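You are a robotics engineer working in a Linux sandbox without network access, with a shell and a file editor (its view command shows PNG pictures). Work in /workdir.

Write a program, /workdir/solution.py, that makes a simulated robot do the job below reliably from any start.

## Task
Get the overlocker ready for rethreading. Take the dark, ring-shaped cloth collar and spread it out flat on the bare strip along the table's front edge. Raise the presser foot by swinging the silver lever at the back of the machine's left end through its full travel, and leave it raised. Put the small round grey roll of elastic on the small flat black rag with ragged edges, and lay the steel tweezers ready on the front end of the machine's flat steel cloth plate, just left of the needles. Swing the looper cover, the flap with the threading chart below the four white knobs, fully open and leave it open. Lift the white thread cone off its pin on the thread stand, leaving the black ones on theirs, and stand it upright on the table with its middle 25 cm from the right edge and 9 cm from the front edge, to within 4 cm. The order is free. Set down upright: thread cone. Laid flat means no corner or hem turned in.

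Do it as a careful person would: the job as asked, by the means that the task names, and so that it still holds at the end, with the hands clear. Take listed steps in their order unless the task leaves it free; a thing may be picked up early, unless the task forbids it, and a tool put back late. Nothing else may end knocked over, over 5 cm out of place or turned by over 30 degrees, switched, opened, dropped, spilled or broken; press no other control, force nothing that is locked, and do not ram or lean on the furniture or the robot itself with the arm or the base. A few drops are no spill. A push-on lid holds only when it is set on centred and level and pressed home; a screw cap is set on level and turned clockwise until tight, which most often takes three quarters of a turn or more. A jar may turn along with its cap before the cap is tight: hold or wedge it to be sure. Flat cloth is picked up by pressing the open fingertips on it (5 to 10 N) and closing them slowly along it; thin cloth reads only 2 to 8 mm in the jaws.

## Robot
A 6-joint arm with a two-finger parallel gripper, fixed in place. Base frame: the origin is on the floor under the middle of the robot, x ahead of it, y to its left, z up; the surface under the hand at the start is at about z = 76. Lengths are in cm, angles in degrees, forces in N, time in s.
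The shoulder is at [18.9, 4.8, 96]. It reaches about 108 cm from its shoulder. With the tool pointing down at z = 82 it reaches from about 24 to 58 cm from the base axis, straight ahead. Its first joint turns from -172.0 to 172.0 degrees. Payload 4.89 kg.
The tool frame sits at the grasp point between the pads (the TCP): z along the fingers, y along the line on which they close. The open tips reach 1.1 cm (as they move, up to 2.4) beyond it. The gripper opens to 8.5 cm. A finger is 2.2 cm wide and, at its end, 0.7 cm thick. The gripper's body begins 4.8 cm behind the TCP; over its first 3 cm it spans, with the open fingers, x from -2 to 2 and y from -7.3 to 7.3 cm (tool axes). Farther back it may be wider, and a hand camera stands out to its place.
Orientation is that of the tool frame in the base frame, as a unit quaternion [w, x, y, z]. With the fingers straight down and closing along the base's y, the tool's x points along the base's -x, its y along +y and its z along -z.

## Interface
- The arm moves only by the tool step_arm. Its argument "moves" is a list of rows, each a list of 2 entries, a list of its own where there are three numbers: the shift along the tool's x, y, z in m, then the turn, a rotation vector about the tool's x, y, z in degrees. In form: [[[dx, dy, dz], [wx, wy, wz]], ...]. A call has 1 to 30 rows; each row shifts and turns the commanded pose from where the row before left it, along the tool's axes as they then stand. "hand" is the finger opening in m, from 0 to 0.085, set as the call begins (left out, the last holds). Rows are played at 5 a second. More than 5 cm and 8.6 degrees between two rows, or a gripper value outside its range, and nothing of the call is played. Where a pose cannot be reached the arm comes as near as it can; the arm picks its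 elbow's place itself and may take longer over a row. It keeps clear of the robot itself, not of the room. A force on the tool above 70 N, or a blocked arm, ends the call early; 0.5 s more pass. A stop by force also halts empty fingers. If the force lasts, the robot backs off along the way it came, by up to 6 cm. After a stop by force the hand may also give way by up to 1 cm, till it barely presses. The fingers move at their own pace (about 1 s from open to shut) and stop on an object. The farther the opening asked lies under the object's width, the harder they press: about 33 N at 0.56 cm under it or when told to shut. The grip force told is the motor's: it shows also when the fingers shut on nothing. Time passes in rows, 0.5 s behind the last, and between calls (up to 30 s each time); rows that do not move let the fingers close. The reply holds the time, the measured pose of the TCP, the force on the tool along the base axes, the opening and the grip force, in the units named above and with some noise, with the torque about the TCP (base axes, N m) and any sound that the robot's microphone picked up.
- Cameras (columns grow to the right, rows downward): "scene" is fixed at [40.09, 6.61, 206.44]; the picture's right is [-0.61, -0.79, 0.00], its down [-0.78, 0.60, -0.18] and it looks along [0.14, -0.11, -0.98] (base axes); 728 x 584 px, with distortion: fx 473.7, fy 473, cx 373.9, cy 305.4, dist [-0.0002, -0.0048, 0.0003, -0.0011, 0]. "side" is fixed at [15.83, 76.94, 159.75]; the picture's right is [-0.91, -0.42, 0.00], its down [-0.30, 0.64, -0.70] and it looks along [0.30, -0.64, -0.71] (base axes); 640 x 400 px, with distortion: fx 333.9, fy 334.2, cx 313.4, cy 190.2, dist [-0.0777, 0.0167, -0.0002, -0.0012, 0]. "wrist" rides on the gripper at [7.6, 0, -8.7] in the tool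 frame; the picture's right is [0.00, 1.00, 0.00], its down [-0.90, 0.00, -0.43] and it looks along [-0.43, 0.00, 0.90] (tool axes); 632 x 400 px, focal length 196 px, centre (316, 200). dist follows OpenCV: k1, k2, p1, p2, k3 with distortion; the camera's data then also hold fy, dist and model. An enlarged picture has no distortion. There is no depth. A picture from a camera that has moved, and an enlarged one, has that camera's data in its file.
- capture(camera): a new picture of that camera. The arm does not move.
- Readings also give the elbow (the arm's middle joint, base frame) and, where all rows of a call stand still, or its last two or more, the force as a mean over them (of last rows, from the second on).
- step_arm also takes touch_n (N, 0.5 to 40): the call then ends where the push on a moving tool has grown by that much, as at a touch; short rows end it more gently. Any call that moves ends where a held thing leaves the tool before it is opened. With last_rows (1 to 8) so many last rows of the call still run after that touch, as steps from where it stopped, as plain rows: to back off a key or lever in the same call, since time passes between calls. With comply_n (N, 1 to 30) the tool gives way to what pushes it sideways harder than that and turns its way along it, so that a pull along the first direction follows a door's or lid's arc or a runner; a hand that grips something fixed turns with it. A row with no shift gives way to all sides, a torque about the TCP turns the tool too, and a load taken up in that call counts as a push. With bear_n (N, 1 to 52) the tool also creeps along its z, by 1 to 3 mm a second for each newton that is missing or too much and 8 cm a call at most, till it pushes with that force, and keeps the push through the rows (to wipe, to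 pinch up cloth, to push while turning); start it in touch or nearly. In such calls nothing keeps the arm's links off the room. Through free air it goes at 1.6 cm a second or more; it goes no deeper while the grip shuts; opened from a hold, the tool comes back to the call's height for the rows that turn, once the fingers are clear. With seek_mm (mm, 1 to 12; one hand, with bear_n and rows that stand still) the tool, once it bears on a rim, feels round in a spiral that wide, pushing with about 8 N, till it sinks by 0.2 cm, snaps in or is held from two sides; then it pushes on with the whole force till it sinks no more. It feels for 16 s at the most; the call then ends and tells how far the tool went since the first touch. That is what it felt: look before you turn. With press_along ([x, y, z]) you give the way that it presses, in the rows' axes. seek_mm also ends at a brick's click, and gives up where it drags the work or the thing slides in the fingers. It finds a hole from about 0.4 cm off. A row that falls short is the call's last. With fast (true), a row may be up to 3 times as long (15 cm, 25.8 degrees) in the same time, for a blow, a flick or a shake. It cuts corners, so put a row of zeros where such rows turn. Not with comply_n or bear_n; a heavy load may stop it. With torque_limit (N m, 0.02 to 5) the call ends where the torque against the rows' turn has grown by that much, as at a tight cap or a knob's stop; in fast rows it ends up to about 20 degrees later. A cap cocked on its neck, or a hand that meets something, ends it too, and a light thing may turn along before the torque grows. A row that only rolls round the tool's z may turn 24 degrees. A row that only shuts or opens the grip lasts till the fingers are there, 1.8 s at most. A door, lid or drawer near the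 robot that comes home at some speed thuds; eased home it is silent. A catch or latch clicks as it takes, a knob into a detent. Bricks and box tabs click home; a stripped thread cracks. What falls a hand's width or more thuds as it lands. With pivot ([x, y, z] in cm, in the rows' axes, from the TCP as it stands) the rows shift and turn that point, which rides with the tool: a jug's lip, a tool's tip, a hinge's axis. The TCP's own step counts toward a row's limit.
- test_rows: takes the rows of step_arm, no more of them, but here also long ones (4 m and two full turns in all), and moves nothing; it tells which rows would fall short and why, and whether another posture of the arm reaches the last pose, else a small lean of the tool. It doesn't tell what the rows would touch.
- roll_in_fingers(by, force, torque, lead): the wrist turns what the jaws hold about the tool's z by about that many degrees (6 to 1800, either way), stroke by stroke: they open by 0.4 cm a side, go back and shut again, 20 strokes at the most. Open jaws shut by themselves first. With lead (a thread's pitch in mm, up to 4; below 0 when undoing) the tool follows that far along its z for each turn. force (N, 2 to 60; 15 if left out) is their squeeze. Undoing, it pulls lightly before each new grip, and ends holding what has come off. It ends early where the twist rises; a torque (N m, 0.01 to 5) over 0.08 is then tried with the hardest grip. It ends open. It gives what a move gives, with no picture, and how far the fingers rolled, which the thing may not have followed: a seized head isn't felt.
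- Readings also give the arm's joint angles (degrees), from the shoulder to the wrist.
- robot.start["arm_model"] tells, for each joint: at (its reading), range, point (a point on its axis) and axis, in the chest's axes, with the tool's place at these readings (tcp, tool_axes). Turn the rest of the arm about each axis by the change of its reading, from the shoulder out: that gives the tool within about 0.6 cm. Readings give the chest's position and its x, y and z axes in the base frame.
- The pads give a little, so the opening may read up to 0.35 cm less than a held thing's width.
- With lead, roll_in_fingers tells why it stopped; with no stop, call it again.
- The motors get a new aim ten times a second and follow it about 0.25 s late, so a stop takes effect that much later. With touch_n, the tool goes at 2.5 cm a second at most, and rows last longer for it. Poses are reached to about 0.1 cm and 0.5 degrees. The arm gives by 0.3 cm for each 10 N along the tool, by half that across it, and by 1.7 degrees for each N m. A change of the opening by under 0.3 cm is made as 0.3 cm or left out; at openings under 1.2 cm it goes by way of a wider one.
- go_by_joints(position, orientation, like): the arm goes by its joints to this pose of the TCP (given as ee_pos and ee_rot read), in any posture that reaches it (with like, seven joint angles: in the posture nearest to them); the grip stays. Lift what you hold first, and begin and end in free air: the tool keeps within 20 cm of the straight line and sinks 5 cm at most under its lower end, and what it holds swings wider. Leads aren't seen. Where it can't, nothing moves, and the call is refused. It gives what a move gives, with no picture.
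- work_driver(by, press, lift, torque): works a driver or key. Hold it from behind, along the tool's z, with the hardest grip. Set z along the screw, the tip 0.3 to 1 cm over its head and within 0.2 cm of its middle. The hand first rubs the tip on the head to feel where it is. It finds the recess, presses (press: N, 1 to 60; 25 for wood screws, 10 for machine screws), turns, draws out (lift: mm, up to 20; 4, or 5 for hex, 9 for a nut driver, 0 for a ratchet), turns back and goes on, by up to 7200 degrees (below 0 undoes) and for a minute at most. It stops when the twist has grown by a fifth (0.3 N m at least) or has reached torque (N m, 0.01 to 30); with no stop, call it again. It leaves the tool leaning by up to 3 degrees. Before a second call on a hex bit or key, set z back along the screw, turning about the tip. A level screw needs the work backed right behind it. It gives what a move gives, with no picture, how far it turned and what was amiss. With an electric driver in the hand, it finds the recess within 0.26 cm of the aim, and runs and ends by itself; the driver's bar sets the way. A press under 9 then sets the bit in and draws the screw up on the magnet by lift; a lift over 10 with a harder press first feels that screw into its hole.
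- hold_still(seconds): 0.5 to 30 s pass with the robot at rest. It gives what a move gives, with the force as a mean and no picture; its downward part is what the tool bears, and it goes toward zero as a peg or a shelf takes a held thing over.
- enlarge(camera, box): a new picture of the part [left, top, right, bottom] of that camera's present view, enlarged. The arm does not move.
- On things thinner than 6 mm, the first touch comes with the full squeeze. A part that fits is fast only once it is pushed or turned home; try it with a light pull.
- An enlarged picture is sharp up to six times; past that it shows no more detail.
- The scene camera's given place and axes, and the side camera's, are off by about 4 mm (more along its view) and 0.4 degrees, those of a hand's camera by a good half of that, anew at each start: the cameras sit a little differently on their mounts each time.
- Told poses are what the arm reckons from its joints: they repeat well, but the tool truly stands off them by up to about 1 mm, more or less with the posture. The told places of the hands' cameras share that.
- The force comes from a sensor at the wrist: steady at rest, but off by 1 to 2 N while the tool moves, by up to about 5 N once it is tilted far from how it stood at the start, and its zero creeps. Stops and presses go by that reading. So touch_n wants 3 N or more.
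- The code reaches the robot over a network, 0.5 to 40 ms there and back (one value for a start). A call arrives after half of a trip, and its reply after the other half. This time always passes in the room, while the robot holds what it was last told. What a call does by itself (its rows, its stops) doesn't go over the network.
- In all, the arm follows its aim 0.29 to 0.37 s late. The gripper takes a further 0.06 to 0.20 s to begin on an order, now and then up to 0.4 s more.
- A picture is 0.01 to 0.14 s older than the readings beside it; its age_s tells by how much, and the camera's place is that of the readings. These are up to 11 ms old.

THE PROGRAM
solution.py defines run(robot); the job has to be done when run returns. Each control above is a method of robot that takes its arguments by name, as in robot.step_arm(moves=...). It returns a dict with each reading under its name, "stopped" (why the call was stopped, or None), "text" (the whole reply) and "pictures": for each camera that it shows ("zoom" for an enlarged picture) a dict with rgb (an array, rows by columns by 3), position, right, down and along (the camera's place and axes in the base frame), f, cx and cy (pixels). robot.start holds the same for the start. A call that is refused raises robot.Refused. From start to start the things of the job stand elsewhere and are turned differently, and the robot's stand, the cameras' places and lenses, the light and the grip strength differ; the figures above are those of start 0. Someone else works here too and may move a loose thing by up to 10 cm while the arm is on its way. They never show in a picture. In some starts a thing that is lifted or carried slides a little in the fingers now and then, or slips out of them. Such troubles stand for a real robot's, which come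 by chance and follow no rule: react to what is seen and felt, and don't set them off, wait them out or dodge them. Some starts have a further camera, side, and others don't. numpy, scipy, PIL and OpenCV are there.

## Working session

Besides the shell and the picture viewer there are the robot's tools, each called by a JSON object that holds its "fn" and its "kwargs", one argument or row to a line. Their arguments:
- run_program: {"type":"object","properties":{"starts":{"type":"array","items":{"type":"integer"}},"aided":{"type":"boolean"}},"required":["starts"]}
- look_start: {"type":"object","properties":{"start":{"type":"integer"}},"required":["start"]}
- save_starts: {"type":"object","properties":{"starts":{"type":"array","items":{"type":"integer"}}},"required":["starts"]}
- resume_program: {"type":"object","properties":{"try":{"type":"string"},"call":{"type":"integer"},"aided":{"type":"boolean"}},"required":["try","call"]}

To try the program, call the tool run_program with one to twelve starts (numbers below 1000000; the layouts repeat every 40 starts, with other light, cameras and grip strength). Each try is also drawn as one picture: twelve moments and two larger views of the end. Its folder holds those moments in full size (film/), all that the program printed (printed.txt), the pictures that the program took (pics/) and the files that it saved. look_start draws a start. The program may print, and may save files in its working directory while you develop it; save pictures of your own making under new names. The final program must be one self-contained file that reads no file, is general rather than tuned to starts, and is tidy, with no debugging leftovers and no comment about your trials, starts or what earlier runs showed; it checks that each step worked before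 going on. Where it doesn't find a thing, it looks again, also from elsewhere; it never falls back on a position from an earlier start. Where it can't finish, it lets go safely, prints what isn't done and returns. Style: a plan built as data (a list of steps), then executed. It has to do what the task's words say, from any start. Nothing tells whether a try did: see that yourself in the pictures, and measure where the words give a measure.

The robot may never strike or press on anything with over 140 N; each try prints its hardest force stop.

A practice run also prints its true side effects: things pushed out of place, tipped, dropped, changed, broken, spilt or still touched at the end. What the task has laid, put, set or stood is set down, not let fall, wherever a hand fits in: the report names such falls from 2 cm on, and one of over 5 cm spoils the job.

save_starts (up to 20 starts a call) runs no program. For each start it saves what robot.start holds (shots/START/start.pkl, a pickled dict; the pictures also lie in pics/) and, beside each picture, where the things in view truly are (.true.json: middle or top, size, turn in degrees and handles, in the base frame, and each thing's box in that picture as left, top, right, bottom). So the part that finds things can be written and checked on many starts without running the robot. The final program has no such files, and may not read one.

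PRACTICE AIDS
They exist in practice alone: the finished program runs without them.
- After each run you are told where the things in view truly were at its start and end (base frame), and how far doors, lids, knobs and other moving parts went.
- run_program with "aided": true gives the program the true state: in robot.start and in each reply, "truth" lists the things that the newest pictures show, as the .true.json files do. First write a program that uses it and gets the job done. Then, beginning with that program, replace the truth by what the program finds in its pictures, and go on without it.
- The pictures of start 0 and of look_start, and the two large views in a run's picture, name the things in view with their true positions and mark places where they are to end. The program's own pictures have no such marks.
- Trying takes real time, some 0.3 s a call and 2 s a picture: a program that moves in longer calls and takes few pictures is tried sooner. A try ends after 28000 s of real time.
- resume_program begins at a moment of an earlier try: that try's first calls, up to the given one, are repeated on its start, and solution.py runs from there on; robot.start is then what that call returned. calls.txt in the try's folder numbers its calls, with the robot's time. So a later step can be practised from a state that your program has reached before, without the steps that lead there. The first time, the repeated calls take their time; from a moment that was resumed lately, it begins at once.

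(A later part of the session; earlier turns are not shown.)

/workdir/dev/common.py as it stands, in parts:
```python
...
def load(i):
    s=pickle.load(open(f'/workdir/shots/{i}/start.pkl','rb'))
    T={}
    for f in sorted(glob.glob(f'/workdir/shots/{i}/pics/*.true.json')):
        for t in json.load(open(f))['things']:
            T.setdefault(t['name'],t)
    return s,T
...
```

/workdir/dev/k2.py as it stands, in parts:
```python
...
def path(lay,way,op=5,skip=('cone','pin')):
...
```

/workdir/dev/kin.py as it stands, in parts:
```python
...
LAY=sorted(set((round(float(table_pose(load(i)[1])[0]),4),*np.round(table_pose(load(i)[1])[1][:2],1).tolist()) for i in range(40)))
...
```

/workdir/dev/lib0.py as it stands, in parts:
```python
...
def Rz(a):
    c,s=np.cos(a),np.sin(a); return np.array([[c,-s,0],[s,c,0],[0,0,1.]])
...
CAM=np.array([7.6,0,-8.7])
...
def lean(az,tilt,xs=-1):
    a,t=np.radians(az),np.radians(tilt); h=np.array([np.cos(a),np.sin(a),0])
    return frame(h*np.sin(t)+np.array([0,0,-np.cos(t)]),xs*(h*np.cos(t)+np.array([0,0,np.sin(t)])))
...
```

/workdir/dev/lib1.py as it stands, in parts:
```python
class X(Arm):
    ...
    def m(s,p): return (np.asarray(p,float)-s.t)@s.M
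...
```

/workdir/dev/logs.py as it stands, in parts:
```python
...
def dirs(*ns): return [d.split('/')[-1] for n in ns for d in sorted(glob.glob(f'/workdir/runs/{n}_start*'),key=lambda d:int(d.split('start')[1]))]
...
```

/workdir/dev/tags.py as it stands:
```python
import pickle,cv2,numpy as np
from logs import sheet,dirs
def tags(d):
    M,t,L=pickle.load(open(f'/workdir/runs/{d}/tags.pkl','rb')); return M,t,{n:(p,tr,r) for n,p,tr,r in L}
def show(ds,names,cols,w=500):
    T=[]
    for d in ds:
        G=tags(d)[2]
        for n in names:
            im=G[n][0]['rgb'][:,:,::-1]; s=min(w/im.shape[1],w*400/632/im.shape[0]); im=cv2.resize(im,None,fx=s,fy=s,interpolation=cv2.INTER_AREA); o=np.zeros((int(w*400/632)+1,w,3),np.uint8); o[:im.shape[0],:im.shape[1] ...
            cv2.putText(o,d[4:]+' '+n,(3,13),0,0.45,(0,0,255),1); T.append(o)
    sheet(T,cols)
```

```bash
cd /workdir/dev; cat kin.py k2.py; cat starts_tab.py | head -5
```

```text
import numpy as np
from scipy.spatial.transform import Rotation as Rot
from common import *
from lib0 import frame, unit, DOWN
# UR5e in base frame; joints (j1,j2,j3,j4,j5,j6) degrees as in the readings (third entry dropped)
def rot(a,t):
    a=np.asarray(a,float); K=np.array([[0,-a[2],a[1]],[a[2],0,-a[0]],[-a[1],a[0],0]]); return np.eye(3)+np.sin(t)*K+(1-np.cos(t))*K@K
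LIM=np.array([[-170,170],[-95,112],[2,164],[-66,273],[-170,170],[-175,175]],float)
def fk(q):
    q=np.radians(q); o=np.array([6,0,96.]); f=np.array([np.cos(q[0]),np.sin(q[0]),0]); l=np.array([-f[1],f[0],0]); up=np.array([0,0,1.])
    d=lambda a: f*np.sin(a)+up*np.cos(a)
    sh=o+13.8*l; e0=sh+42.5*d(q[1]); e=e0-13.1*l; w1=e+39.2*d(q[1]+q[2]); w2=w1+12.7*l
    a=q[1]+q[2]-q[3]+np.pi/2; ax=d(a); wc=w2+10*ax
    z=l*np.cos(q[4])+d(a+np.pi/2)*np.sin(q[4])
    return dict(o=o,sh=sh,e0=e0,e=e,w1=w1,w2=w2,wc=wc,z=z,ax=ax,l=l,tcp=wc+24.2*z)
def ik(p,R,wrist=1):
    z=R[:,2]; wc=np.asarray(p,float)-24.2*z-[6,0,96]
    r=np.hypot(wc[0],wc[1])
    if r<13.5: return None
    q1=np.arctan2(wc[1],wc[0])-np.arcsin(13.4/r); f=np.array([np.cos(q1),np.sin(q1),0]); l=np.array([-f[1],f[0],0])
    q5=wrist*np.arccos(np.clip(z@l,-1,1)); ax=wrist*np.cross(z,l); 
    n=np.linalg.norm(ax)
    if n<1e-6: return None
    ax/=n
    w=wc-10*ax; u,v=w@f,w[2]; D=np.hypot(u,v)
    c=(D*D-42.5**2-39.2**2)/(2*42.5*39.2)
    if abs(c)>1: return None
    q3=np.arccos(c); q2=np.arctan2(u,v)-np.arctan2(39.2*np.sin(q3),42.5+39.2*c)
    a=np.arctan2(ax@f,ax[2]); q4=q2+q3-a+np.pi/2
    q4=(np.degrees(q4)+76.5)%360-76.5
    x0=-ax; q6=np.arctan2(np.cross(x0,R[:,0])@z,x0@R[:,0])
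    return np.array([np.degrees(q1),np.degrees(q2),np.degrees(q3),q4,np.degrees(q5),np.degrees(q6)])
def seg(a,b,r,n=None):
    n=n or int(np.linalg.norm(b-a)/2)+2
    return np.c_[np.linspace(a,b,n),np.full(n,r)]
def arm_spheres(q):
    k=fk(q); l=k['l']
    return dict(upper=seg(k['sh'],k['e0'],5.6),elbow=seg(k['e0']+2*l,k['e'],6.2),fore=seg(k['e'],k['w1'],4.4),
      w1=seg(k['w1']-2*l,k['w2'],4.6),w2=seg(k['w2']-2.5*k['ax'],k['wc'],4.6),w3=seg(k['wc']-2.5*k['z'],k['wc']+9*k['z'],4.6))
def hand_spheres(p,R,op=8.5):
    S=[]
    for z in (-13,-11): S.append([0,0,z,4.0])
    for y in (-2,0,2): S+= [[0,y,-8.5,3.0]]
    h=op/2
    for s in (-1,1):
        S+=[[0,s*(2.9+h*.55),-7,2.0],[0,s*(2.5+h*.65),-5,2.0],[0,s*(h+1.5),-3,1.5]]
    for y in (-3,0,3): S+=[[8.0,y,-10,1.9]]
    S+=[[5,0,-11.5,1.8]]
    S=np.array(S,float); S[:,:3]=S[:,:3]@R.T+p
    return S
BOX=dict(table=[22,120,-70,52,70,76],body=[68.7,82.5,-40,-14,76,99.3],head=[68.7,82.5,-14,-7.8,87.5,99.3],nub=[68,70,-9.5,-7.5,88,90.5],
  plate=[61.5,86,-14.5,0,76,82.5],knobs=[64,69,-31,-18.4,92.2,95.2],guide=[66,69,-34,-13,96.5,99],cover=[66.3,69,-30.6,-15.6,78,89.5],
  orange=[89,106,-24,-3,76,85],wheel=[71,79,-43.5,-40,83,91],lampbase=[74,80,-38,-30,99,101.5],lever=[82,84,-9,-1.8,94.3,95.7],foot=[65,80,-12.8,-10.5,82,84.5])
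CAP=dict(lamp=([68.2,-15,108.6],[62.8,-10.5,108.6],2.4),neck=([69.2,-16,108.5],[75,-24,107],0.8),neck2=([75,-24,107],[77,-31,101],0.8),screw=([75.8,-11,99],[75.8,-11,102],0.8),
  rod=([72,-48.4,115],[84,-43.8,115],0.5),block=([84.6,-41.5,116],[84.6,-41.5,117],2),rod2=([85,-40,115],[91,-27,115],0.5),
  cone=([78.2,-57.4,94],[78.2,-57.4,103],2.3),pin=([78.2,-57.4,94],[78.2,-57.4,106.8],0.3),
  cone2=([93,-56,94],[93,-56,104],2.3),pole=([98,-48,76],[98,-48,140],1.2))
CYL=dict(dish=(78.2,-57.4,6.3,90.5,92.3),dish2=(93,-56,6.3,90.5,92.3))
def clear(S,skip=()):
    P,r=S[:,:3],S[:,3]; best=(99,None)
    for n,b in BOX.items():
        if n in skip: continue
        d=np.linalg.norm(np.maximum(0,np.maximum(np.array(b[0::2])-P,P-np.array(b[1::2]))),axis=1)-r; best=min(best,(d.min(),n))
    for n,(a,b,rr) in CAP.items():
        if n in skip: continue
        a=np.array(a,float);b=np.array(b,float); t=np.clip((P-a)@(b-a)/((b-a)@(b-a)),0,1)
        d=np.linalg.norm(P-a-t[:,None]*(b-a),axis=1)-r-rr; best=min(best,(d.min(),n))
    for n,(x,y,rr,z0,z1) in CYL.items():
        if n in skip: continue
        d=np.hypot(np.maximum(0,np.hypot(P[:,0]-x,P[:,1]-y)-rr),np.maximum(0,np.maximum(z0-P[:,2],P[:,2]-z1)))-r; best=min(best,(d.min(),n))
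    return best
LAY=sorted(set((round(float(table_pose(load(i)[1])[0]),4),*np.round(table_pose(load(i)[1])[1][:2],1).tolist()) for i in range(40)))
def check(lay,p,R,op=8.5,skip=(),wrist=1):
    a,tx,ty=lay; M=Rz(a); t=np.array([tx,ty,0]); q=ik(M@np.asarray(p,float)+t,M@R,wrist)
    if q is None: return None,(-99,'reach'),None
    lim=np.min(np.minimum(q-LIM[:,0],LIM[:,1]-q))
    best=(99,'')
    for n,S in arm_spheres(q).items():
        S=S.copy(); S[:,:3]=(S[:,:3]-t)@M; d,o=clear(S,[s for s in skip if s!='table']); best=min(best,(round(float(d),1),n+'-'+o))
    d,o=clear(hand_spheres(np.asarray(p,float),R,op),skip)
    return q,best,(round(float(d),1),o)
def report(p,R,op=8.5,skip=(),verbose=False):
    out=[check(l,p,R,op,skip) for l in LAY]
    if verbose:
        for l,o in zip(LAY,out): print('   ',l,None if o[0] is None else np.round(o[0]),o[1])
    ok=[o for o in out if o[0] is not None]
    if not ok: return 'unreachable'
    Q=np.array([o[0] for o in ok])
    return 'miss %d arm %s hand %s j3 %.0f..%.0f j4 %.0f..%.0f j5 %.0f..%.0f j6 %.0f..%.0f'%(len(out)-len(ok),min(o[1] for o in ok),ok[0][2],Q[:,2].min(),Q[:,2].max(),Q[:,3].min(),Q[:,3].max(),Q[:,4].min(),Q[:,4].max(),Q[:,5].min(),Q[:,5].max())
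def lean(az,tilt,xs=-1):
    """fingers point toward azimuth az, tilted from vertical; closing axis level; xs=-1: camera under/behind, +1: above/ahead"""
    a,t=np.radians(az),np.radians(tilt); h=np.array([np.cos(a),np.sin(a),0]); 
    return frame(h*np.sin(t)+np.array([0,0,-np.cos(t)]),xs*(h*np.cos(t)+np.array([0,0,np.sin(t)])))
if __name__=='__main__':
    print(ik([31.81,-30.96,117.28],DOWN)); print(ik([50,-24,92],frame([1,0,-1],[-1,0,0])), '[-63.5, 4.8, 0.0, 143.2, 172.0, 50.9, -55.0]')
    print(fk(ik([50,-24,92],frame([1,0,-1],[-1,0,0])))['tcp']); print(LAY)
    print('collar')
    for az,t in [(0,0),(-45,15),(-45,25),(-45,35),(0,20),(0,30),(-90,20),(-90,30),(-20,25)]:
        print(az,t,report([66.5,-4,84.5],lean(az,t),3,('plate',)),'|',report([66.5,-4,94],lean(az,t),0,('plate',))[:40])
    print('tweezers')
    for az,t in [(0,0),(-45,25),(0,20),(0,30),(0,40),(-90,20),(-90,30),(-20,25)]:
        print(az,t,report([65,-6,85],lean(az,t),3,('plate',)),'|',report([65,-6,90],lean(az,t),0,('plate',))[:40])
    print('lever')
    for az,t in [(0,0),(-45,15),(-45,25),(-45,35),(0,20),(0,30),(-90,20),(-90,30),(-20,25)]:
        print(az,t,report([83,-3,99],lean(az,t),0,('lever',)),'|',report([83,-4,93],lean(az,t),0,('lever',))[:70])
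    print('cover')
    for az,t in [(0,30),(0,45),(0,60),(0,75),(0,90)]:
      for xs in (-1,1):
        print(az,t,xs,report([64,-27,90],lean(az,t,xs),0,('cover',)),'|',report([55,-27,82],lean(az,t,xs),0,('cover',))[:70])
    print('cone')
    for az,t in [(0,0),(-30,30),(-30,45),(-30,60),(-30,75),(-30,90),(-45,60),(-45,75),(-45,90),(0,60),(0,90)]:
        print(az,t,report([78.2,-57.4,101],lean(az,t),6,('cone','pin')),'|',report([78.2,-57.4,117],lean(az,t),5,('cone','pin'))[:70],'|',report([31,-45,85],lean(az,t),5)[:100])
from kin import *
G=np.array([78.2,-57.4,100.])
def path(lay,way,op=5,skip=('cone','pin')):
    m=(99,''); cl=(99,''); hc=(99,''); qs=[]
    for (p,a,t),(p2,a2,t2) in zip(way,way[1:]):
        for f in np.linspace(0,1,6):
            q,c,h=check(lay,np.array(p)*(1-f)+np.array(p2)*f,lean(a+(a2-a)*f,t+(t2-t)*f),op,skip)
            if q is None: return (-99,'reach'),cl,hc
            L=LIM.copy(); L[2]=[12,159]; L[3,1]=262; L[4]=[12,160]
            mm=np.minimum(q-L[:,0],L[:,1]-q); m=min(m,(round(float(mm.min())),'J%d'%(mm.argmin()+1))); cl=min(cl,c); hc=min(hc,h)
    return m,cl,hc
def pick(az,t):
    z=lean(az,t)[:,2]
    return [(G-z*12,az,t),(G,az,t),(G+[0,0,15.8],az,t),(G+[-2,-1.5,15.8],az,t),(G+[-4,-2.5,12],az,t),(G+[-7,-2.5,8],az-8,t),(G+[-12,-2,6.5],-55,t),(G+[-16,-6,4],-55,t)]
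def place(az,t):
    g=np.array([31,-45,84.]); return [(G+[-16,-6,4],-55,t),([52,-58,92],(-55+az)/2,t),([42,-52,87],az,t),(g,az,t),(g-lean(az,t)[:,2]*6,az,t),(g-lean(az,t)[:,2]*6+[0,0,10],az,t)]
if __name__=='__main__':
  for lay in LAY:
    a,tx,ty=lay; j=(np.array([6,0,0])-[tx,ty,0])@Rz(a); print('J1',np.round(j[:2]),'yaw',round(np.degrees(a)),'dist %.0f / %.0f'%(np.hypot(*(G-j)[:2]),np.hypot(31-j[0],-45-j[1])))
    for t in (45,55,65,73):
        ok=[(az,)+path(lay,pick(az,t)) for az in (-35,-25,-15)]
        s=' '.join('%d:%s/%.0f/%.0f'%(az,m[0],c[0],h[0]) for az,m,c,h in ok if m[0]>0)
        if not s: continue
        ok=[(az,)+path(lay,place(az,t)) for az in range(-120,121,20)]
        print('   t',t,'pick',s,'| place',' '.join('%d:%s'%(az,m[0]) for az,m,c,h in ok if m[0]>3 and c[0]>2))
STARTS={0: ([31.81, -30.96, 117.28], [0.0, 0.0, 0.0]), 1: ([35.2, -43.6, 118.97], [0.0, 0.0, 0.0]), 2: ([57.81, 12.8, 114.9], [0.0, 0.0, 20.0]), 3: ([50.34, -24.7, 117.07], [0.7854, 7.03, -7.04]), 4: ([43.11, 19.86, 123.71], [0.7854, -14.17, 14.16]), 5: ([39.38, 26.45, 122.37], [0.0, 0.0, 20.0]), 6: ([38.42, -35.14, 118.24], [0.0, 5.0, -5.0]), 7: ([45.37, -20.65, 123.01], [0.0, 5.0, 15.0]), 8: ([41.16, 18.66, 120.47], [0.0, 0.0, 10.0]), 9: ([46.26, -31.6, 117.51], [0.0, 0.0, -10.0]), 10: ([44.41, 16.62, 122.38], [0.0, 0.0, 10.0]), 11: ([43.97, 34.76, 117.11], [0.0, 0.0, 20.0]), 12: ([49.59, 21.0, 117.51], [0.0, 0.0, 30.0]), 13: ([26.97, -34.85, 121.17], [0.0, 0.0, 10.0]), 14: ([49.3, -26.65, 122.34], [0.0, 0.0, -10.0]), 15: ([53.2, -17.76, 120.9], [0.0, 0.0, 20.0]), 16: ([42.49, 21.1, 124.43], [0.0, 0.0, 10.0]), 17: ([54.82, -11.78, 121.52], [0.0, 0.0, -10.0]), 18: ([45.88, 12.0, 122.87], [0.0, 0.0, 10.0]), 19: ([55.33, -18.07, 116.0], [0.0, 0.0, -10.0]), 20: ([43.69, 18.47, 114.84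], [0.0, 0.0, 30.0]), 21: ([36.25, 30.62, 121.41], [0.0, 0.0, 20.0]), 22: ([45.18, -14.56, 124.8], [0.0, 0.0, 20.0]), 23: ([54.7, 12.05, 118.51], [0.0, 0.0, 10.0]), 24: ([60.11, -12.02, 115.79], [0.0, 0.0, 20.0]), 25: ([45.96, 11.7, 122.84], [0.0, 0.0, 10.0]), 26: ([33.34, -33.17, 117.01], [0.0, 0.0, 10.0]), 27: ([38.99, -32.04, 118.82], [0.0, 0.0, 10.0]), 28: ([57.19, 13.18, 119.49], [0.0, 0.0, 10.0]), 29: ([50.53, 16.52, 119.74], [0.0, 0.0, 10.0]), 30: ([52.99, -18.43, 120.79], [0.0, 0.0, 20.0]), 31: ([43.8, -35.03, 121.19], [0.0, 0.0, 0.0]), 32: ([42.82, 18.16, 118.39], [0.0, 0.0, 20.0]), 33: ([45.33, -30.49, 124.5], [0.0, 0.0, 10.0]), 34: ([56.03, 1.48, 116.16], [0.0, 5.0, 5.0]), 35: ([11.27, -46.05, 122.66], [0.0, 0.0, -20.0]), 36: ([58.73, -1.33, 114.11], [0.0, 0.0, 20.0]), 37: ([53.87, -15.55, 118.6], [0.0, 0.0, 10.0]), 38: ([46.64, -8.63, 122.31], [0.0, 0.0, 20.0]), 39: ([23.02, -51.07, 117.55], [0.0, 5.0, -5.0])}
```

```bash
cd /workdir/dev; cat > k3.py <<'E'
from k2 import *
import k2
for gz in (98.,100.):
  k2.G=G=np.array([78.2,-57.4,gz])
  print('grip z',gz)
  for lay in LAY:
    a,tx,ty=lay; j=(np.array([6,0,0])-[tx,ty,0])@Rz(a); s='J1 %s d %.0f'%(np.round(j[:2]),np.hypot(*(G-j)[:2]))
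    for t in (60,68,78):
        ok=[az for az in range(-40,41,5) if (r:=path(lay,[(G-lean(az,t)[:,2]*10,az,t),(G,az,t),(G+[0,0,15.8],az,t)]))[0][0]>0 and r[1][0]>1]
        s+=' | t%d %s'%(t,(ok[0],ok[-1]) if ok else None)
    print(s)
E
python k3.py
```

```text
grip z 98.0
J1 [ 6. 20.] d 106 | t60 None | t68 None | t78 (-30, -30)
J1 [ 6. 10.] d 99 | t60 (-25, 5) | t68 (-30, 10) | t78 (-30, 10)
J1 [6. 0.] d 92 | t60 (-25, 25) | t68 (-30, 30) | t78 (-30, 15)
J1 [  6. -10.] d 86 | t60 (-25, 40) | t68 (-30, 40) | t78 (-30, 40)
J1 [  6. -20.] d 81 | t60 (-25, 40) | t68 (-30, 40) | t78 (-30, 40)
J1 [  6. -30.] d 77 | t60 (-25, 40) | t68 (-30, 40) | t78 (-30, 25)
J1 [1. 5.] d 99 | t60 (-25, 5) | t68 (-30, 10) | t78 (-30, 10)
J1 [ 1. -5.] d 93 | t60 (-25, 30) | t68 (-30, 30) | t78 (-30, 20)
J1 [  1. -15.] d 88 | t60 (-25, 40) | t68 (-30, 40) | t78 (-30, 40)
J1 [  4. -24.] d 81 | t60 (-25, 40) | t68 (-30, 40) | t78 (-30, 25)
J1 [4. 6.] d 97 | t60 (-25, 15) | t68 (-30, 15) | t78 (-30, 15)
grip z 100.0
J1 [ 6. 20.] d 106 | t60 None | t68 None | t78 None
J1 [ 6. 10.] d 99 | t60 (-25, 5) | t68 (-30, 5) | t78 (-30, 10)
J1 [6. 0.] d 92 | t60 (-25, 25) | t68 (-30, 30) | t78 (-30, 15)
J1 [  6. -10.] d 86 | t60 (-25, 40) | t68 (-30, 40) | t78 (-30, 40)
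J1 [  6. -20.] d 81 | t60 (-25, 40) | t68 (-30, 40) | t78 (-30, 40)
J1 [  6. -30.] d 77 | t60 (-25, 40) | t68 (-30, 40) | t78 (-30, 25)
J1 [1. 5.] d 99 | t60 (-25, 5) | t68 (-30, 10) | t78 (-30, 10)
J1 [ 1. -5.] d 93 | t60 (-25, 25) | t68 (-30, 30) | t78 (-30, 20)
J1 [  1. -15.] d 88 | t60 (-25, 40) | t68 (-30, 40) | t78 (-30, 40)
J1 [  4. -24.] d 81 | t60 (-25, 40) | t68 (-30, 40) | t78 (-30, 25)
J1 [4. 6.] d 97 | t60 (-25, 10) | t68 (-30, 15) | t78 (-30, 15)
```

```bash
cd /workdir/dev; python -c "
from tags import *
D=dirs('021')
show(D,['fingers'],3,500)
for d in D:
    M,t,G=tags(d); p,_,r=G['fingers']; print(d,{k:(np.round(v,3) if k!='rgb' else v.shape) for k,v in p.items()},r)
"
```

```text
021_start3 {'position': array([22.14, 22.27, 98.69]), 'right': array([-0.705,  0.709,  0.001]), 'down': array([0.641, 0.637, 0.429]), 'along': array([ 0.303,  0.303, -0.904]), 'f': np.float64(619.4), 'cx': np.float64(316.0), 'cy': np.float64(64.1), 'age_s': np.float64(0.046), 'rgb': (400, 632, 3)} {'ee_pos': [27.56, 27.6, 90.05], 'ee_rot': [-0.001, -0.382, 0.924, 0.0], 'opening': 8.52}
021_start9 {'position': array([31.51,  0.14, 98.74]), 'right': array([0.002, 1.   , 0.001]), 'down': array([ 0.904, -0.002,  0.427]), 'along': array([ 0.427,  0.   , -0.904]), 'f': np.float64(619.4), 'cx': np.float64(316.0), 'cy': np.float64(64.1), 'age_s': np.float64(0.026), 'rgb': (400, 632, 3)} {'ee_pos': [39.01, 0.12, 90.05], 'ee_rot': [-0.002, 0.001, 1.0, 0.001], 'opening': 8.51}
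021_start12 {'position': array([31.44, 39.91, 98.67]), 'right': array([-0.   ,  1.   , -0.002]), 'down': array([0.903, 0.001, 0.429]), 'along': array([ 0.429, -0.001, -0.903]), 'f': np.float64(619.4), 'cx': np.float64(316.0), 'cy': np.float64(64.1), 'age_s': np.float64(0.029), 'rgb': (400, 632, 3)} {'ee_pos': [38.98, 39.97, 90.03], 'ee_rot': [0.0, 0.0, 1.0, 0.0], 'opening': 8.53}
021_start27 {'position': array([31.36, 20.13, 98.78]), 'right': array([-0.001,  1.   , -0.002]), 'down': array([0.903, 0.002, 0.429]), 'along': array([ 0.429, -0.002, -0.903]), 'f': np.float64(619.4), 'cx': np.float64(316.0), 'cy': np.float64(64.1), 'age_s': np.float64(0.042), 'rgb': (400, 632, 3)} {'ee_pos': [38.93, 20.07, 90.12], 'ee_rot': [-0.001, 0.0, 1.0, 0.0], 'opening': 8.53}
021_start28 {'position': array([31.36, 20.01, 98.7 ]), 'right': array([ 0.004,  1.   , -0.002]), 'down': array([ 0.902, -0.002,  0.431]), 'along': array([ 0.431, -0.003, -0.902]), 'f': np.float64(619.4), 'cx': np.float64(316.0), 'cy': np.float64(64.1), 'age_s': np.float64(0.04), 'rgb': (400, 632, 3)} {'ee_pos': [38.95, 19.96, 90.0], 'ee_rot': [0.0, 0.001, 1.0, 0.0], 'opening': 8.51}
021_start35 {'position': array([31.49, -9.9 , 98.59]), 'right': array([0.001, 1.   , 0.001]), 'down': array([ 0.904, -0.001,  0.428]), 'along': array([ 0.428,  0.   , -0.904]), 'f': np.float64(619.4), 'cx': np.float64(316.0), 'cy': np.float64(64.1), 'age_s': np.float64(0.112), 'rgb': (400, 632, 3)} {'ee_pos': [39.0, -9.9, 89.93], 'ee_rot': [0.0, 0.001, 1.0, 0.0], 'opening': 8.53}
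```

View /workdir/dev/m.png

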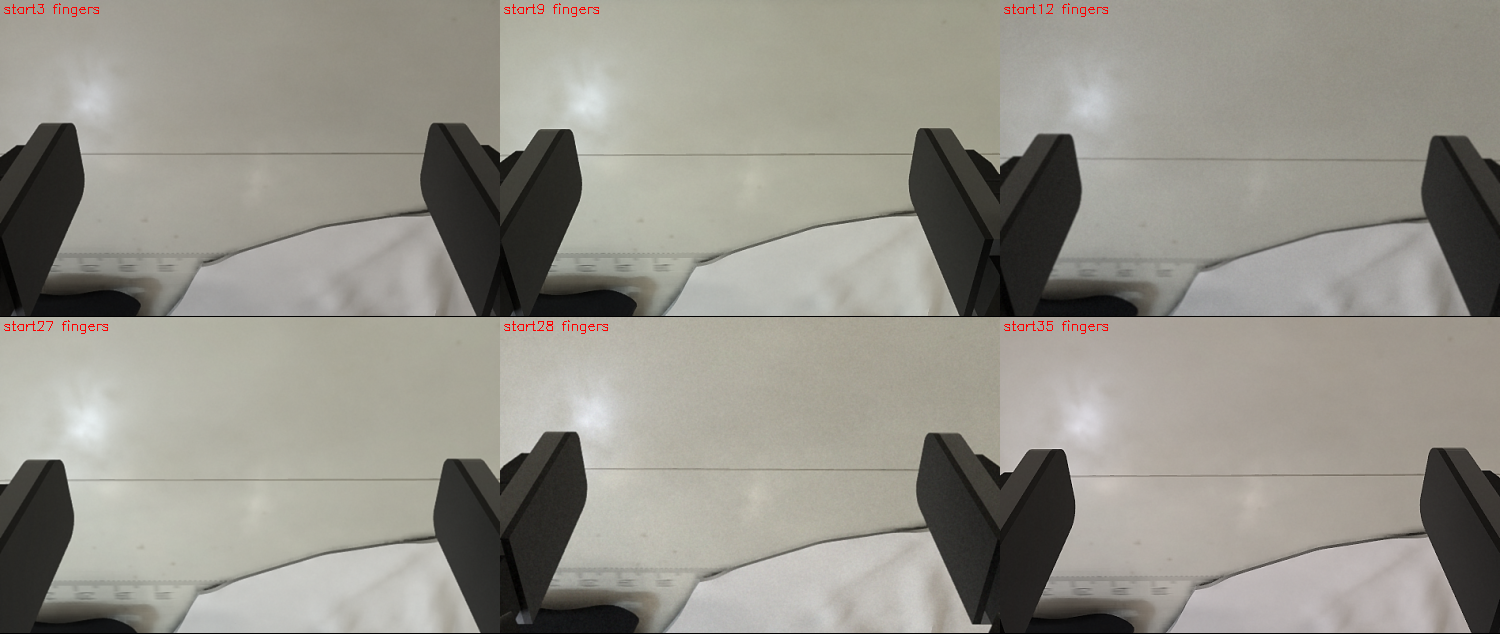

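```bash
cd /workdir/dev; cat > t_fing.py <<'E'
from common import *
from tags import *
from lib0 import q2R,CAM
def tips(pic):
    """normalised (x inner, y top) of both fingers"""
    g=pic['rgb'].astype(np.float32).mean(2)
    return g
def meas(pic):
    # resample to a normalised grid
    xs=np.arange(-0.51,0.51,0.001); ys=np.arange(0.02,0.36,0.001)
    U,V=np.meshgrid(pic['cx']+pic['f']*xs,pic['cy']+pic['f']*ys)
    g=cv2.remap(pic['rgb'].astype(np.float32).mean(2),U.astype(np.float32),V.astype(np.float32),cv2.INTER_LINEAR,borderMode=cv2.BORDER_REPLICATE)
    bg=np.median(g[:100]); out=[]
    for sl,sg in ((slice(0,300),1),(slice(-300,None),-1)):
        h=g[:,sl][:,::sg]; fg=np.percentile(h,10); m=(h<(bg+max(fg,0.3*bg))/2).astype(np.uint8); m=cv2.morphologyEx(m,cv2.MORPH_OPEN,np.ones((15,15),np.uint8))
        r=np.argmax(m.sum(1)>30); w=m[r:r+140]; c=np.max(np.nonzero(w.sum(0)>10)[0]) if w.any() else 0
        out+=[xs[sl][::sg][c],ys[r]]
    return np.array(out),bg
if __name__=='__main__':
    A=[]
    for i in range(40):
        s,T=load(i); o,bg=meas(s['pictures']['wrist']); A.append(o); print(i,np.round(o,3),round(float(bg)),end=' | ' if i%3<2 else '\n')
    A=np.array(A); print(); print(np.median(A,0),A.std(0))
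    for d in dirs('021'):
        print(d,np.round(meas(tags(d)[2]['fingers'][0])[0],3),np.round(A[int(d.split('start')[1])],3))
E
python t_fing.py
```

```text
0 [-0.211  0.104  0.21   0.147] 217 | 1 [-0.367  0.054  0.21   0.141] 208 | 2 [-0.261  0.058  0.274  0.102] 155
3 [-0.211  0.02   0.308  0.146] 171 | 4 [-0.254  0.02   0.235  0.02 ] 190 | 5 [-0.211  0.052  0.361  0.02 ] 159
6 [-0.211  0.066  0.21   0.123] 190 | 7 [-0.211  0.02   0.241  0.034] 140 | 8 [-0.211  0.02   0.33   0.02 ] 182
9 [-0.296  0.02   0.274  0.02 ] 133 | 10 [-0.211  0.02   0.349  0.02 ] 166 | 11 [-0.211  0.02   0.258  0.02 ] 195
12 [-0.42   0.03   0.21   0.177] 136 | 13 [-0.384  0.02   0.21   0.163] 198 | 14 [-0.272  0.02   0.21   0.02 ] 133
15 [-0.334  0.148  0.21   0.02 ] 214 | 16 [-0.211  0.02   0.27   0.02 ] 174 | 17 [-0.211  0.02   0.21   0.08 ] 163
18 [-0.211  0.02   0.425  0.02 ] 177 | 19 [-0.211  0.02   0.21   0.121] 160 | 20 [-0.244  0.137  0.21   0.02 ] 164
21 [-0.211  0.075  0.314  0.02 ] 210 | 22 [-0.339  0.176  0.298  0.02 ] 138 | 23 [-0.211  0.02   0.21   0.107] 177
24 [-0.338  0.158  0.21   0.02 ] 116 | 25 [-0.211  0.02   0.348  0.02 ] 179 | 26 [-0.438  0.036  0.21   0.135] 203
27 [-0.45   0.052  0.21   0.082] 175 | 28 [-0.211  0.02   0.267  0.06 ] 179 | 29 [-0.211  0.02   0.216  0.02 ] 160
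30 [-0.355  0.164  0.21   0.02 ] 191 | 31 [-0.211  0.02   0.274  0.02 ] 151 | 32 [-0.211  0.034  0.326  0.16 ] 153
33 [-0.348  0.144  0.266  0.02 ] 153 | 34 [-0.211  0.02   0.223  0.147] 150 | 35 [-0.36   0.166  0.345  0.161] 197
36 [-0.211  0.08   0.329  0.158] 98 | 37 [-0.266  0.143  0.231  0.02 ] 124 | 38 [-0.319  0.176  0.21   0.02 ] 129
39 [-0.366  0.131  0.34   0.151] 201 | 
[-0.211  0.032  0.238  0.02 ] [0.07529972 0.05609626 0.0577083  0.05908074]
021_start3 [-0.339  0.148  0.347  0.147] [-0.211  0.02   0.308  0.146]
021_start9 [-0.344  0.16   0.324  0.158] [-0.296  0.02   0.274  0.02 ]
021_start12 [-0.345  0.17   0.349  0.173] [-0.42   0.03   0.21   0.177]
021_start27 [-0.36   0.188  0.374  0.186] [-0.45   0.052  0.21   0.082]
021_start28 [-0.334  0.131  0.339  0.133] [-0.211  0.02   0.267  0.06 ]
021_start35 [-0.358  0.166  0.347  0.163] [-0.36   0.166  0.345  0.161]
```

```bash
cd /workdir/dev; cat > t_fing2.py <<'E'
from t_fing import *
from scipy.ndimage import map_coordinates as mc, gaussian_filter1d as gf
pic=tags('021_start35')[2]['fingers'][0]; ref=meas(pic)[0]
g=pic['rgb'].astype(float).mean(2); m=(g<105).astype(np.uint8); m=cv2.morphologyEx(m,cv2.MORPH_OPEN,np.ones((9,9),np.uint8))
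P=[];N=[]
for c in cv2.findContours(m,cv2.RETR_EXTERNAL,cv2.CHAIN_APPROX_NONE)[0]:
    c=gf(c[:,0].astype(float),2,axis=0,mode='wrap'); t=np.roll(c,-2,0)-np.roll(c,2,0); n=np.c_[-t[:,1],t[:,0]]; n/=np.linalg.norm(n,axis=1)[:,None]+1e-9
    n*=np.sign(np.sum(n*(c-c.mean(0))))
    k=(c[:,1]<300)&(c[:,0]>35)&(c[:,0]<597); P.append(c[k][::4]); N.append(n[k][::4])
P=(np.vstack(P)-[pic['cx'],pic['cy']])/pic['f']; N=np.vstack(N)
def fit(p):
    g=np.log(p['rgb'].astype(float).mean(2)+15); best=(-9,)
    def sc(s,dx,dy):
        q=(P*s+[dx,dy]); f=lambda q:mc(g,[p['cy']+p['f']*q[:,1],p['cx']+p['f']*q[:,0]],order=1)
        return np.mean(np.clip(f(q+N*0.006)-f(q-N*0.006),-0.1,0.6))
    best=max((sc(s,x,y),s,x,y) for s in np.arange(0.88,1.12,0.012) for x in np.arange(-0.06,0.06,0.005) for y in np.arange(-0.07,0.06,0.005))
    from scipy.optimize import minimize
    r=minimize(lambda v:-sc(*v),best[1:],method='Nelder-Mead',options=dict(initial_simplex=np.array(best[1:])+np.vstack([np.zeros(3),np.diag([.006,.002,.002])])))
    s,x,y=r.x; return (ref[2]-ref[0])*s,(ref[2]+ref[0])/2*s+x,(ref[1]+ref[3])/2*s+y,-r.fun
A=np.array([fit(load(i)[0]['pictures']['wrist']) for i in range(40)])
print(np.round(A[[3,9,12,27,28,35]],3)); print(A.mean(0),np.median(A,0),A.std(0),A.min(0),A.max(0))
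E
python t_fing2.py
```

```text
[[ 0.682  0.001  0.147  0.427]
 [ 0.663 -0.011  0.161  0.585]
 [ 0.698  0.001  0.173  0.468]
 [ 0.733  0.006  0.185  0.506]
 [ 0.683  0.005  0.132  0.383]
 [ 0.702 -0.009  0.158  0.529]]
[6.91619564e-01 6.40926824e-04 1.57668402e-01 5.03593950e-01] [0.68890049 0.00126407 0.15816594 0.50655255] [0.02118914 0.01483955 0.01359962 0.05871755] [ 0.65121875 -0.05128422  0.13021525  0.37073857] [0.73288096 0.0279161  0.18654913 0.59727537]
```

```bash
cd /workdir/dev; python -c "
from tags import *
D=dirs('021')
show(D[:3],['front','front2','front3'],3,600)"
```

```text
(no output)
```

View /workdir/dev/m.png

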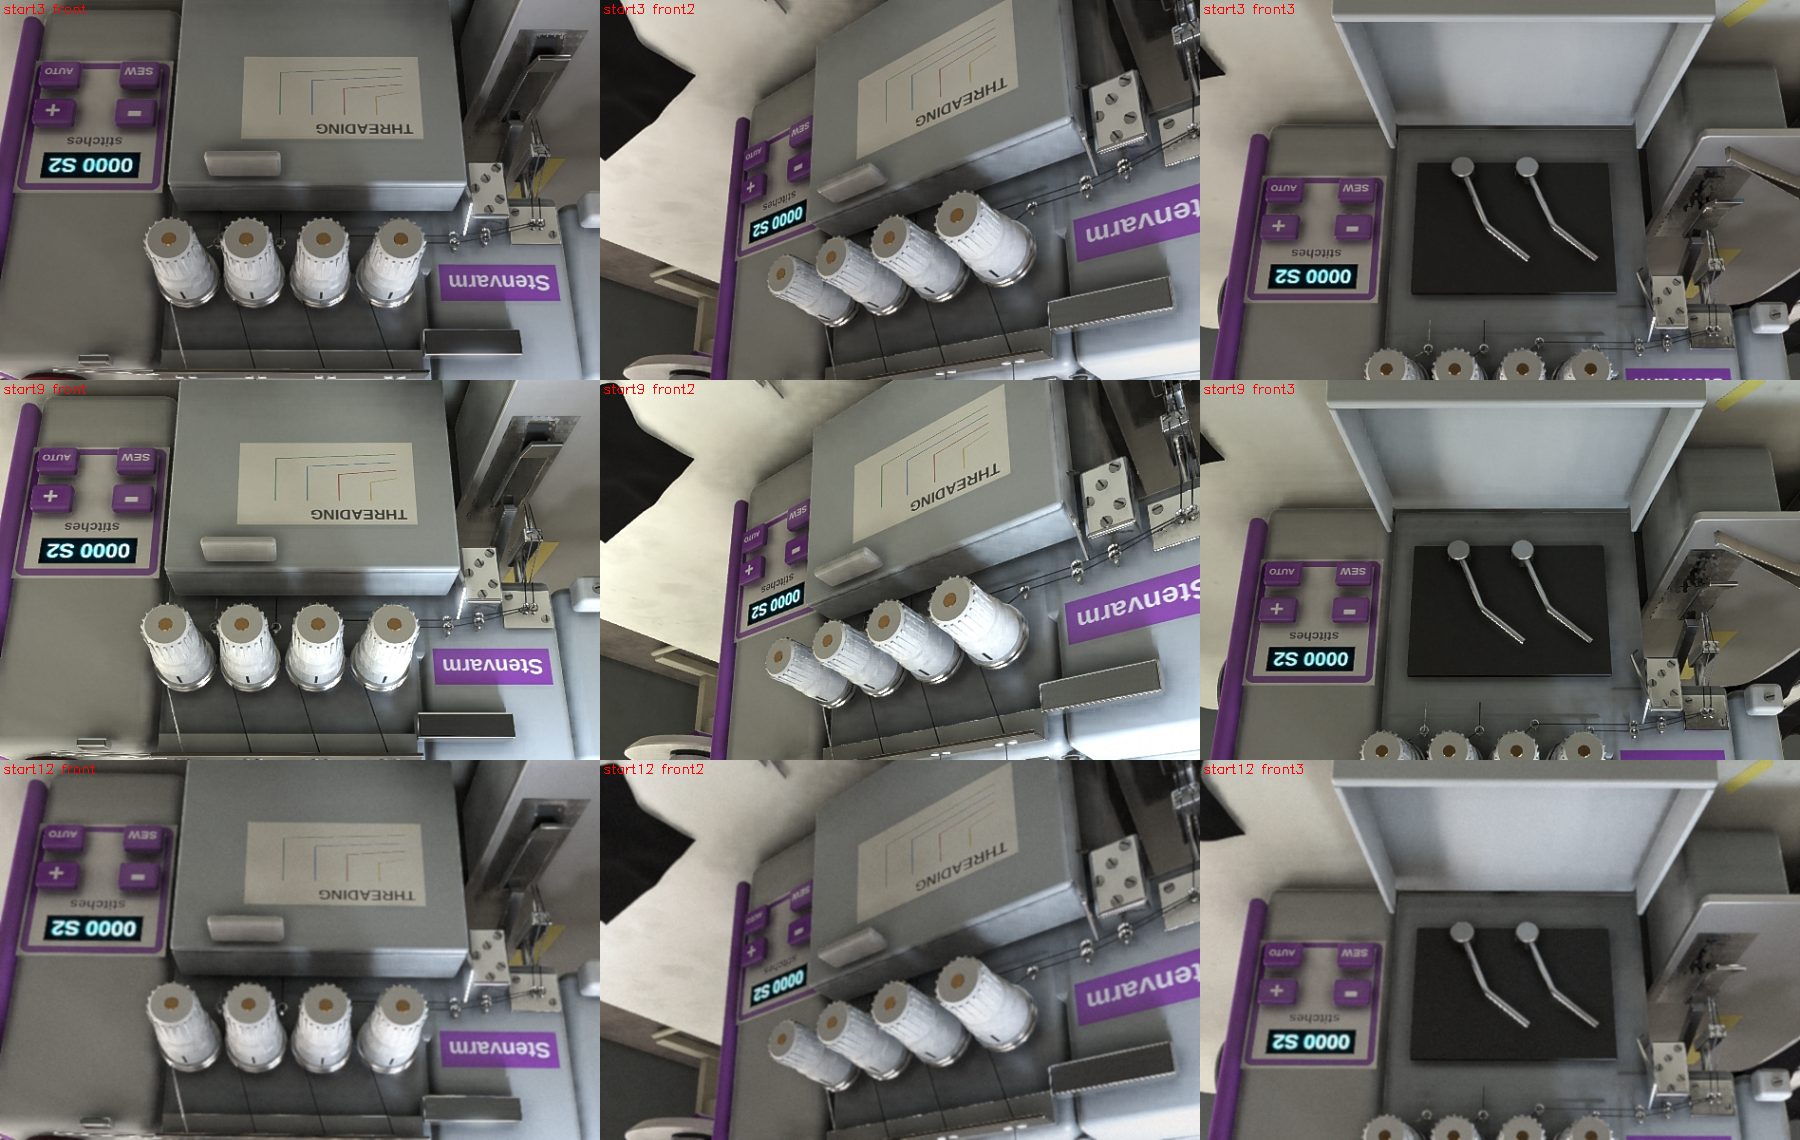

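```bash
cd /workdir/dev; python -c "
from tags import *
D=dirs('021')
show([D[0],D[2],D[4]],['plate','top','rag2','plate2'],4,470)"; python t_table.py | head -21
```

```text
0 yaw 0.30 corner [-0.4 -0.9] machine [-0.7 -0.7] 76 33 5 | 1 yaw -0.05 corner [-0.3  0.5] machine [-0.3  0.5] 68 41 3
2 yaw -0.25 corner [-1.   0.4] machine [-0.7  0.2] 64 38 3 | 3 yaw -0.05 corner [-0.3  0.7] machine [-0.3  0.6] 102 22 4
4 yaw 0.05 corner [ 0.6 -0.6] machine [ 0.5 -0.5] 104 28 4 | 5 yaw -0.25 corner [ 0.2 -0.4] machine [ 0.5 -0.6] 88 37 12
6 yaw -0.25 corner [-0.3  1.3] machine [-0.   1.1] 81 33 3 | 7 yaw -0.35 corner [-0.5  0.1] machine [-0.1 -0.2] 101 27 4
8 yaw -0.25 corner [0.5 0.9] machine [0.7 0.7] 92 37 12 | 9 yaw -0.25 corner [-0.9 29.2] machine [-0.6 29. ] 88 4 3
10 yaw 0.20 corner [-0.3  0.4] machine [-0.5  0.6] 89 38 12 | 11 yaw 0.00 corner [-0.1 -0.3] machine [-0.1 -0.3] 88 38 12
12 yaw 0.50 corner [1.3 0.4] machine [0.8 0.7] 88 39 10 | 13 yaw -0.35 corner [-0.1  1.8] machine [0.2 1.5] 83 26 3
14 yaw 0.00 corner [-0.6  0.8] machine [-0.6  0.8] 86 38 10 | 15 yaw 0.10 corner [-0.2  1. ] machine [-0.3  1.1] 59 31 4
16 yaw 0.20 corner [-0.7  0.4] machine [-0.9  0.6] 92 31 3 | 17 yaw -0.25 corner [-0.3  0.7] machine [-0.1  0.5] 87 38 12
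18 yaw 0.05 corner [0.6 1.2] machine [0.6 1.2] 63 39 11 | 19 yaw 0.25 corner [-0.7  2.1] machine [-1.   2.3] 89 38 12
20 yaw 0.25 corner [1.3 0.5] machine [1.1 0.6] 90 39 3 | 21 yaw 0.10 corner [0.  0.7] machine [-0.1  0.8] 97 38 12
22 yaw -0.30 corner [-0.  -0.1] machine [ 0.3 -0.3] 108 36 5 | 23 yaw -0.15 corner [0.3 0.4] machine [0.4 0.3] 92 37 8
24 yaw 0.35 corner [1.4 1.2] machine [1.1 1.5] 103 32 5 | 25 yaw -0.20 corner [ 0.4 -0.1] machine [ 0.6 -0.3] 89 38 12
26 yaw -0.15 corner [-0.4 -0.3] machine [-0.3 -0.4] 81 35 4 | 27 yaw -0.10 corner [-0.2 -0.6] machine [-0.1 -0.7] 62 24 5
28 yaw 0.00 corner [0.4 1.2] machine [0.4 1.2] 89 37 10 | 29 yaw -0.20 corner [0.4 0.8] machine [0.6 0.6] 91 38 11
30 yaw -0.05 corner [0.  0.5] machine [0.1 0.5] 104 9 4 | 31 yaw 0.25 corner [ 0.7 -0.1] machine [0.4 0.1] 88 23 3
32 yaw 0.05 corner [-0.6 -0.2] machine [-0.7 -0.2] 88 37 11 | 33 yaw 0.15 corner [0.7 1. ] machine [0.6 1.1] 106 7 5
34 yaw -0.05 corner [0.5 0.7] machine [0.5 0.7] 67 39 3 | 35 yaw 0.00 corner [-0.5  1.1] machine [-0.5  1.1] 79 39 4
36 yaw -0.10 corner [-0.3  1.3] machine [-0.2  1.2] 90 16 4 | 37 yaw 0.05 corner [0.  0.3] machine [-0.   0.3] 96 10 5
38 yaw 0.05 corner [0.5 1.5] machine [0.4 1.5] 89 24 5 | 39 yaw 0.20 corner [0.1 0.5] machine [-0.1  0.7] 102 22 4
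0.4207911491394043
```

View /workdir/dev/m.png

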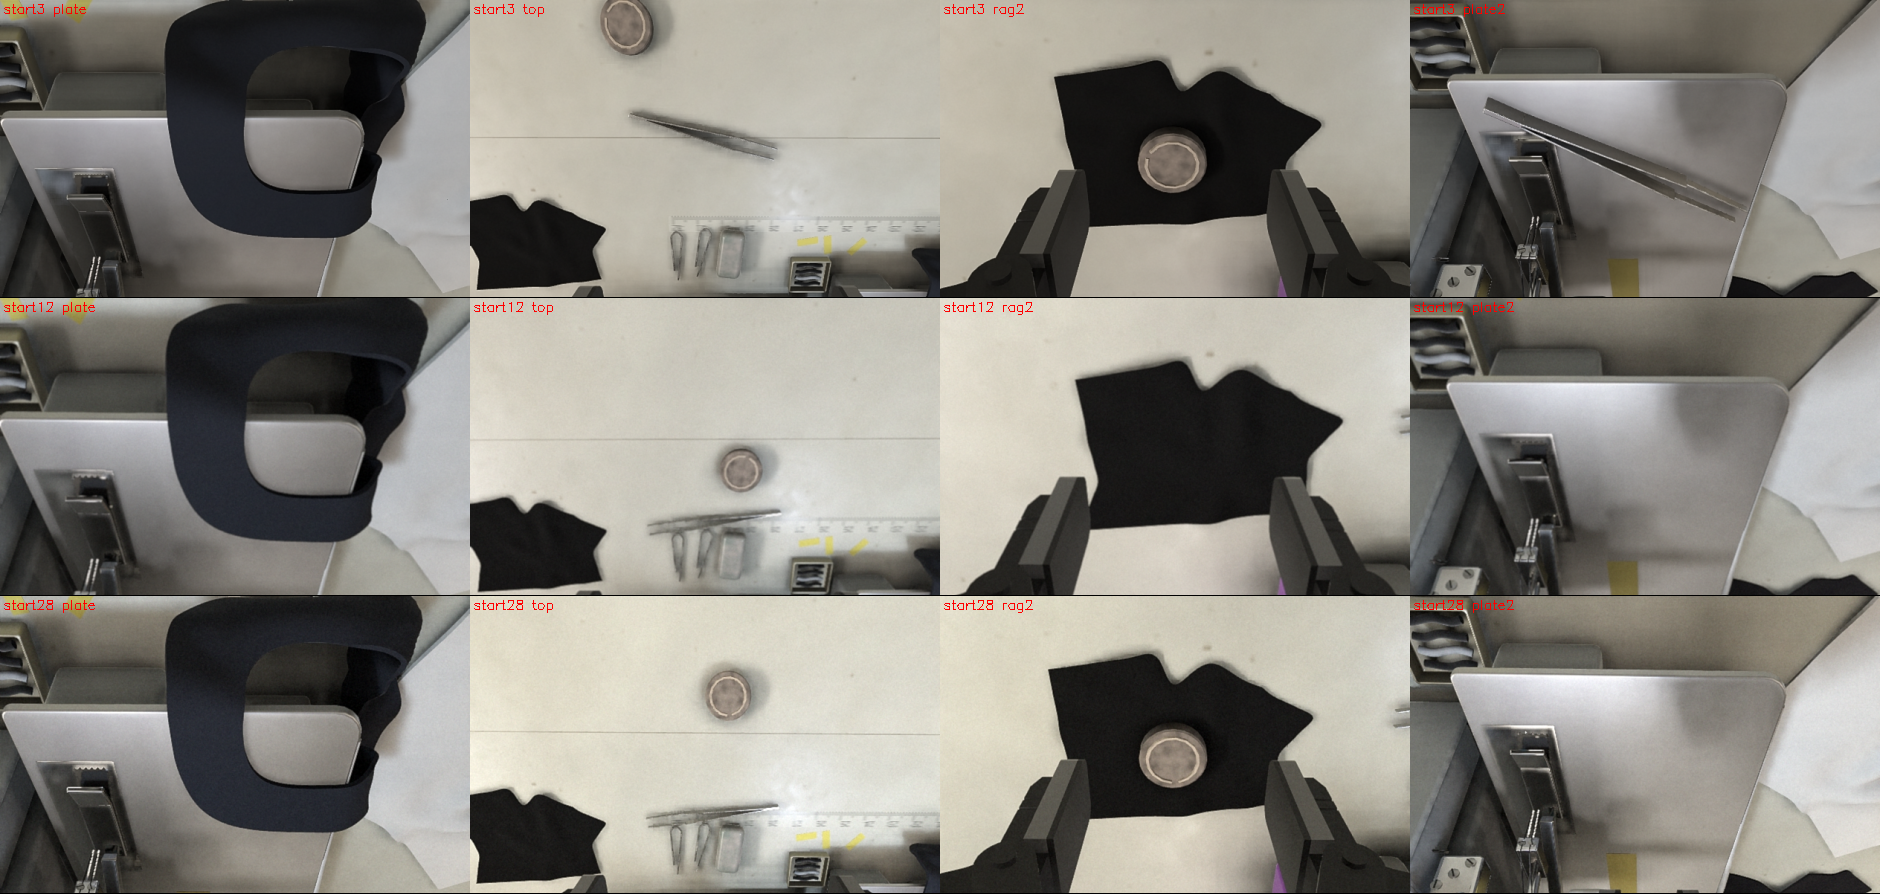

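```bash
cd /workdir/dev; python -c "
from tags import *
D=dirs('021')
show(D,['tweezers','held','cone1','cone2'],4,400)"
```

```text
(no output)
```

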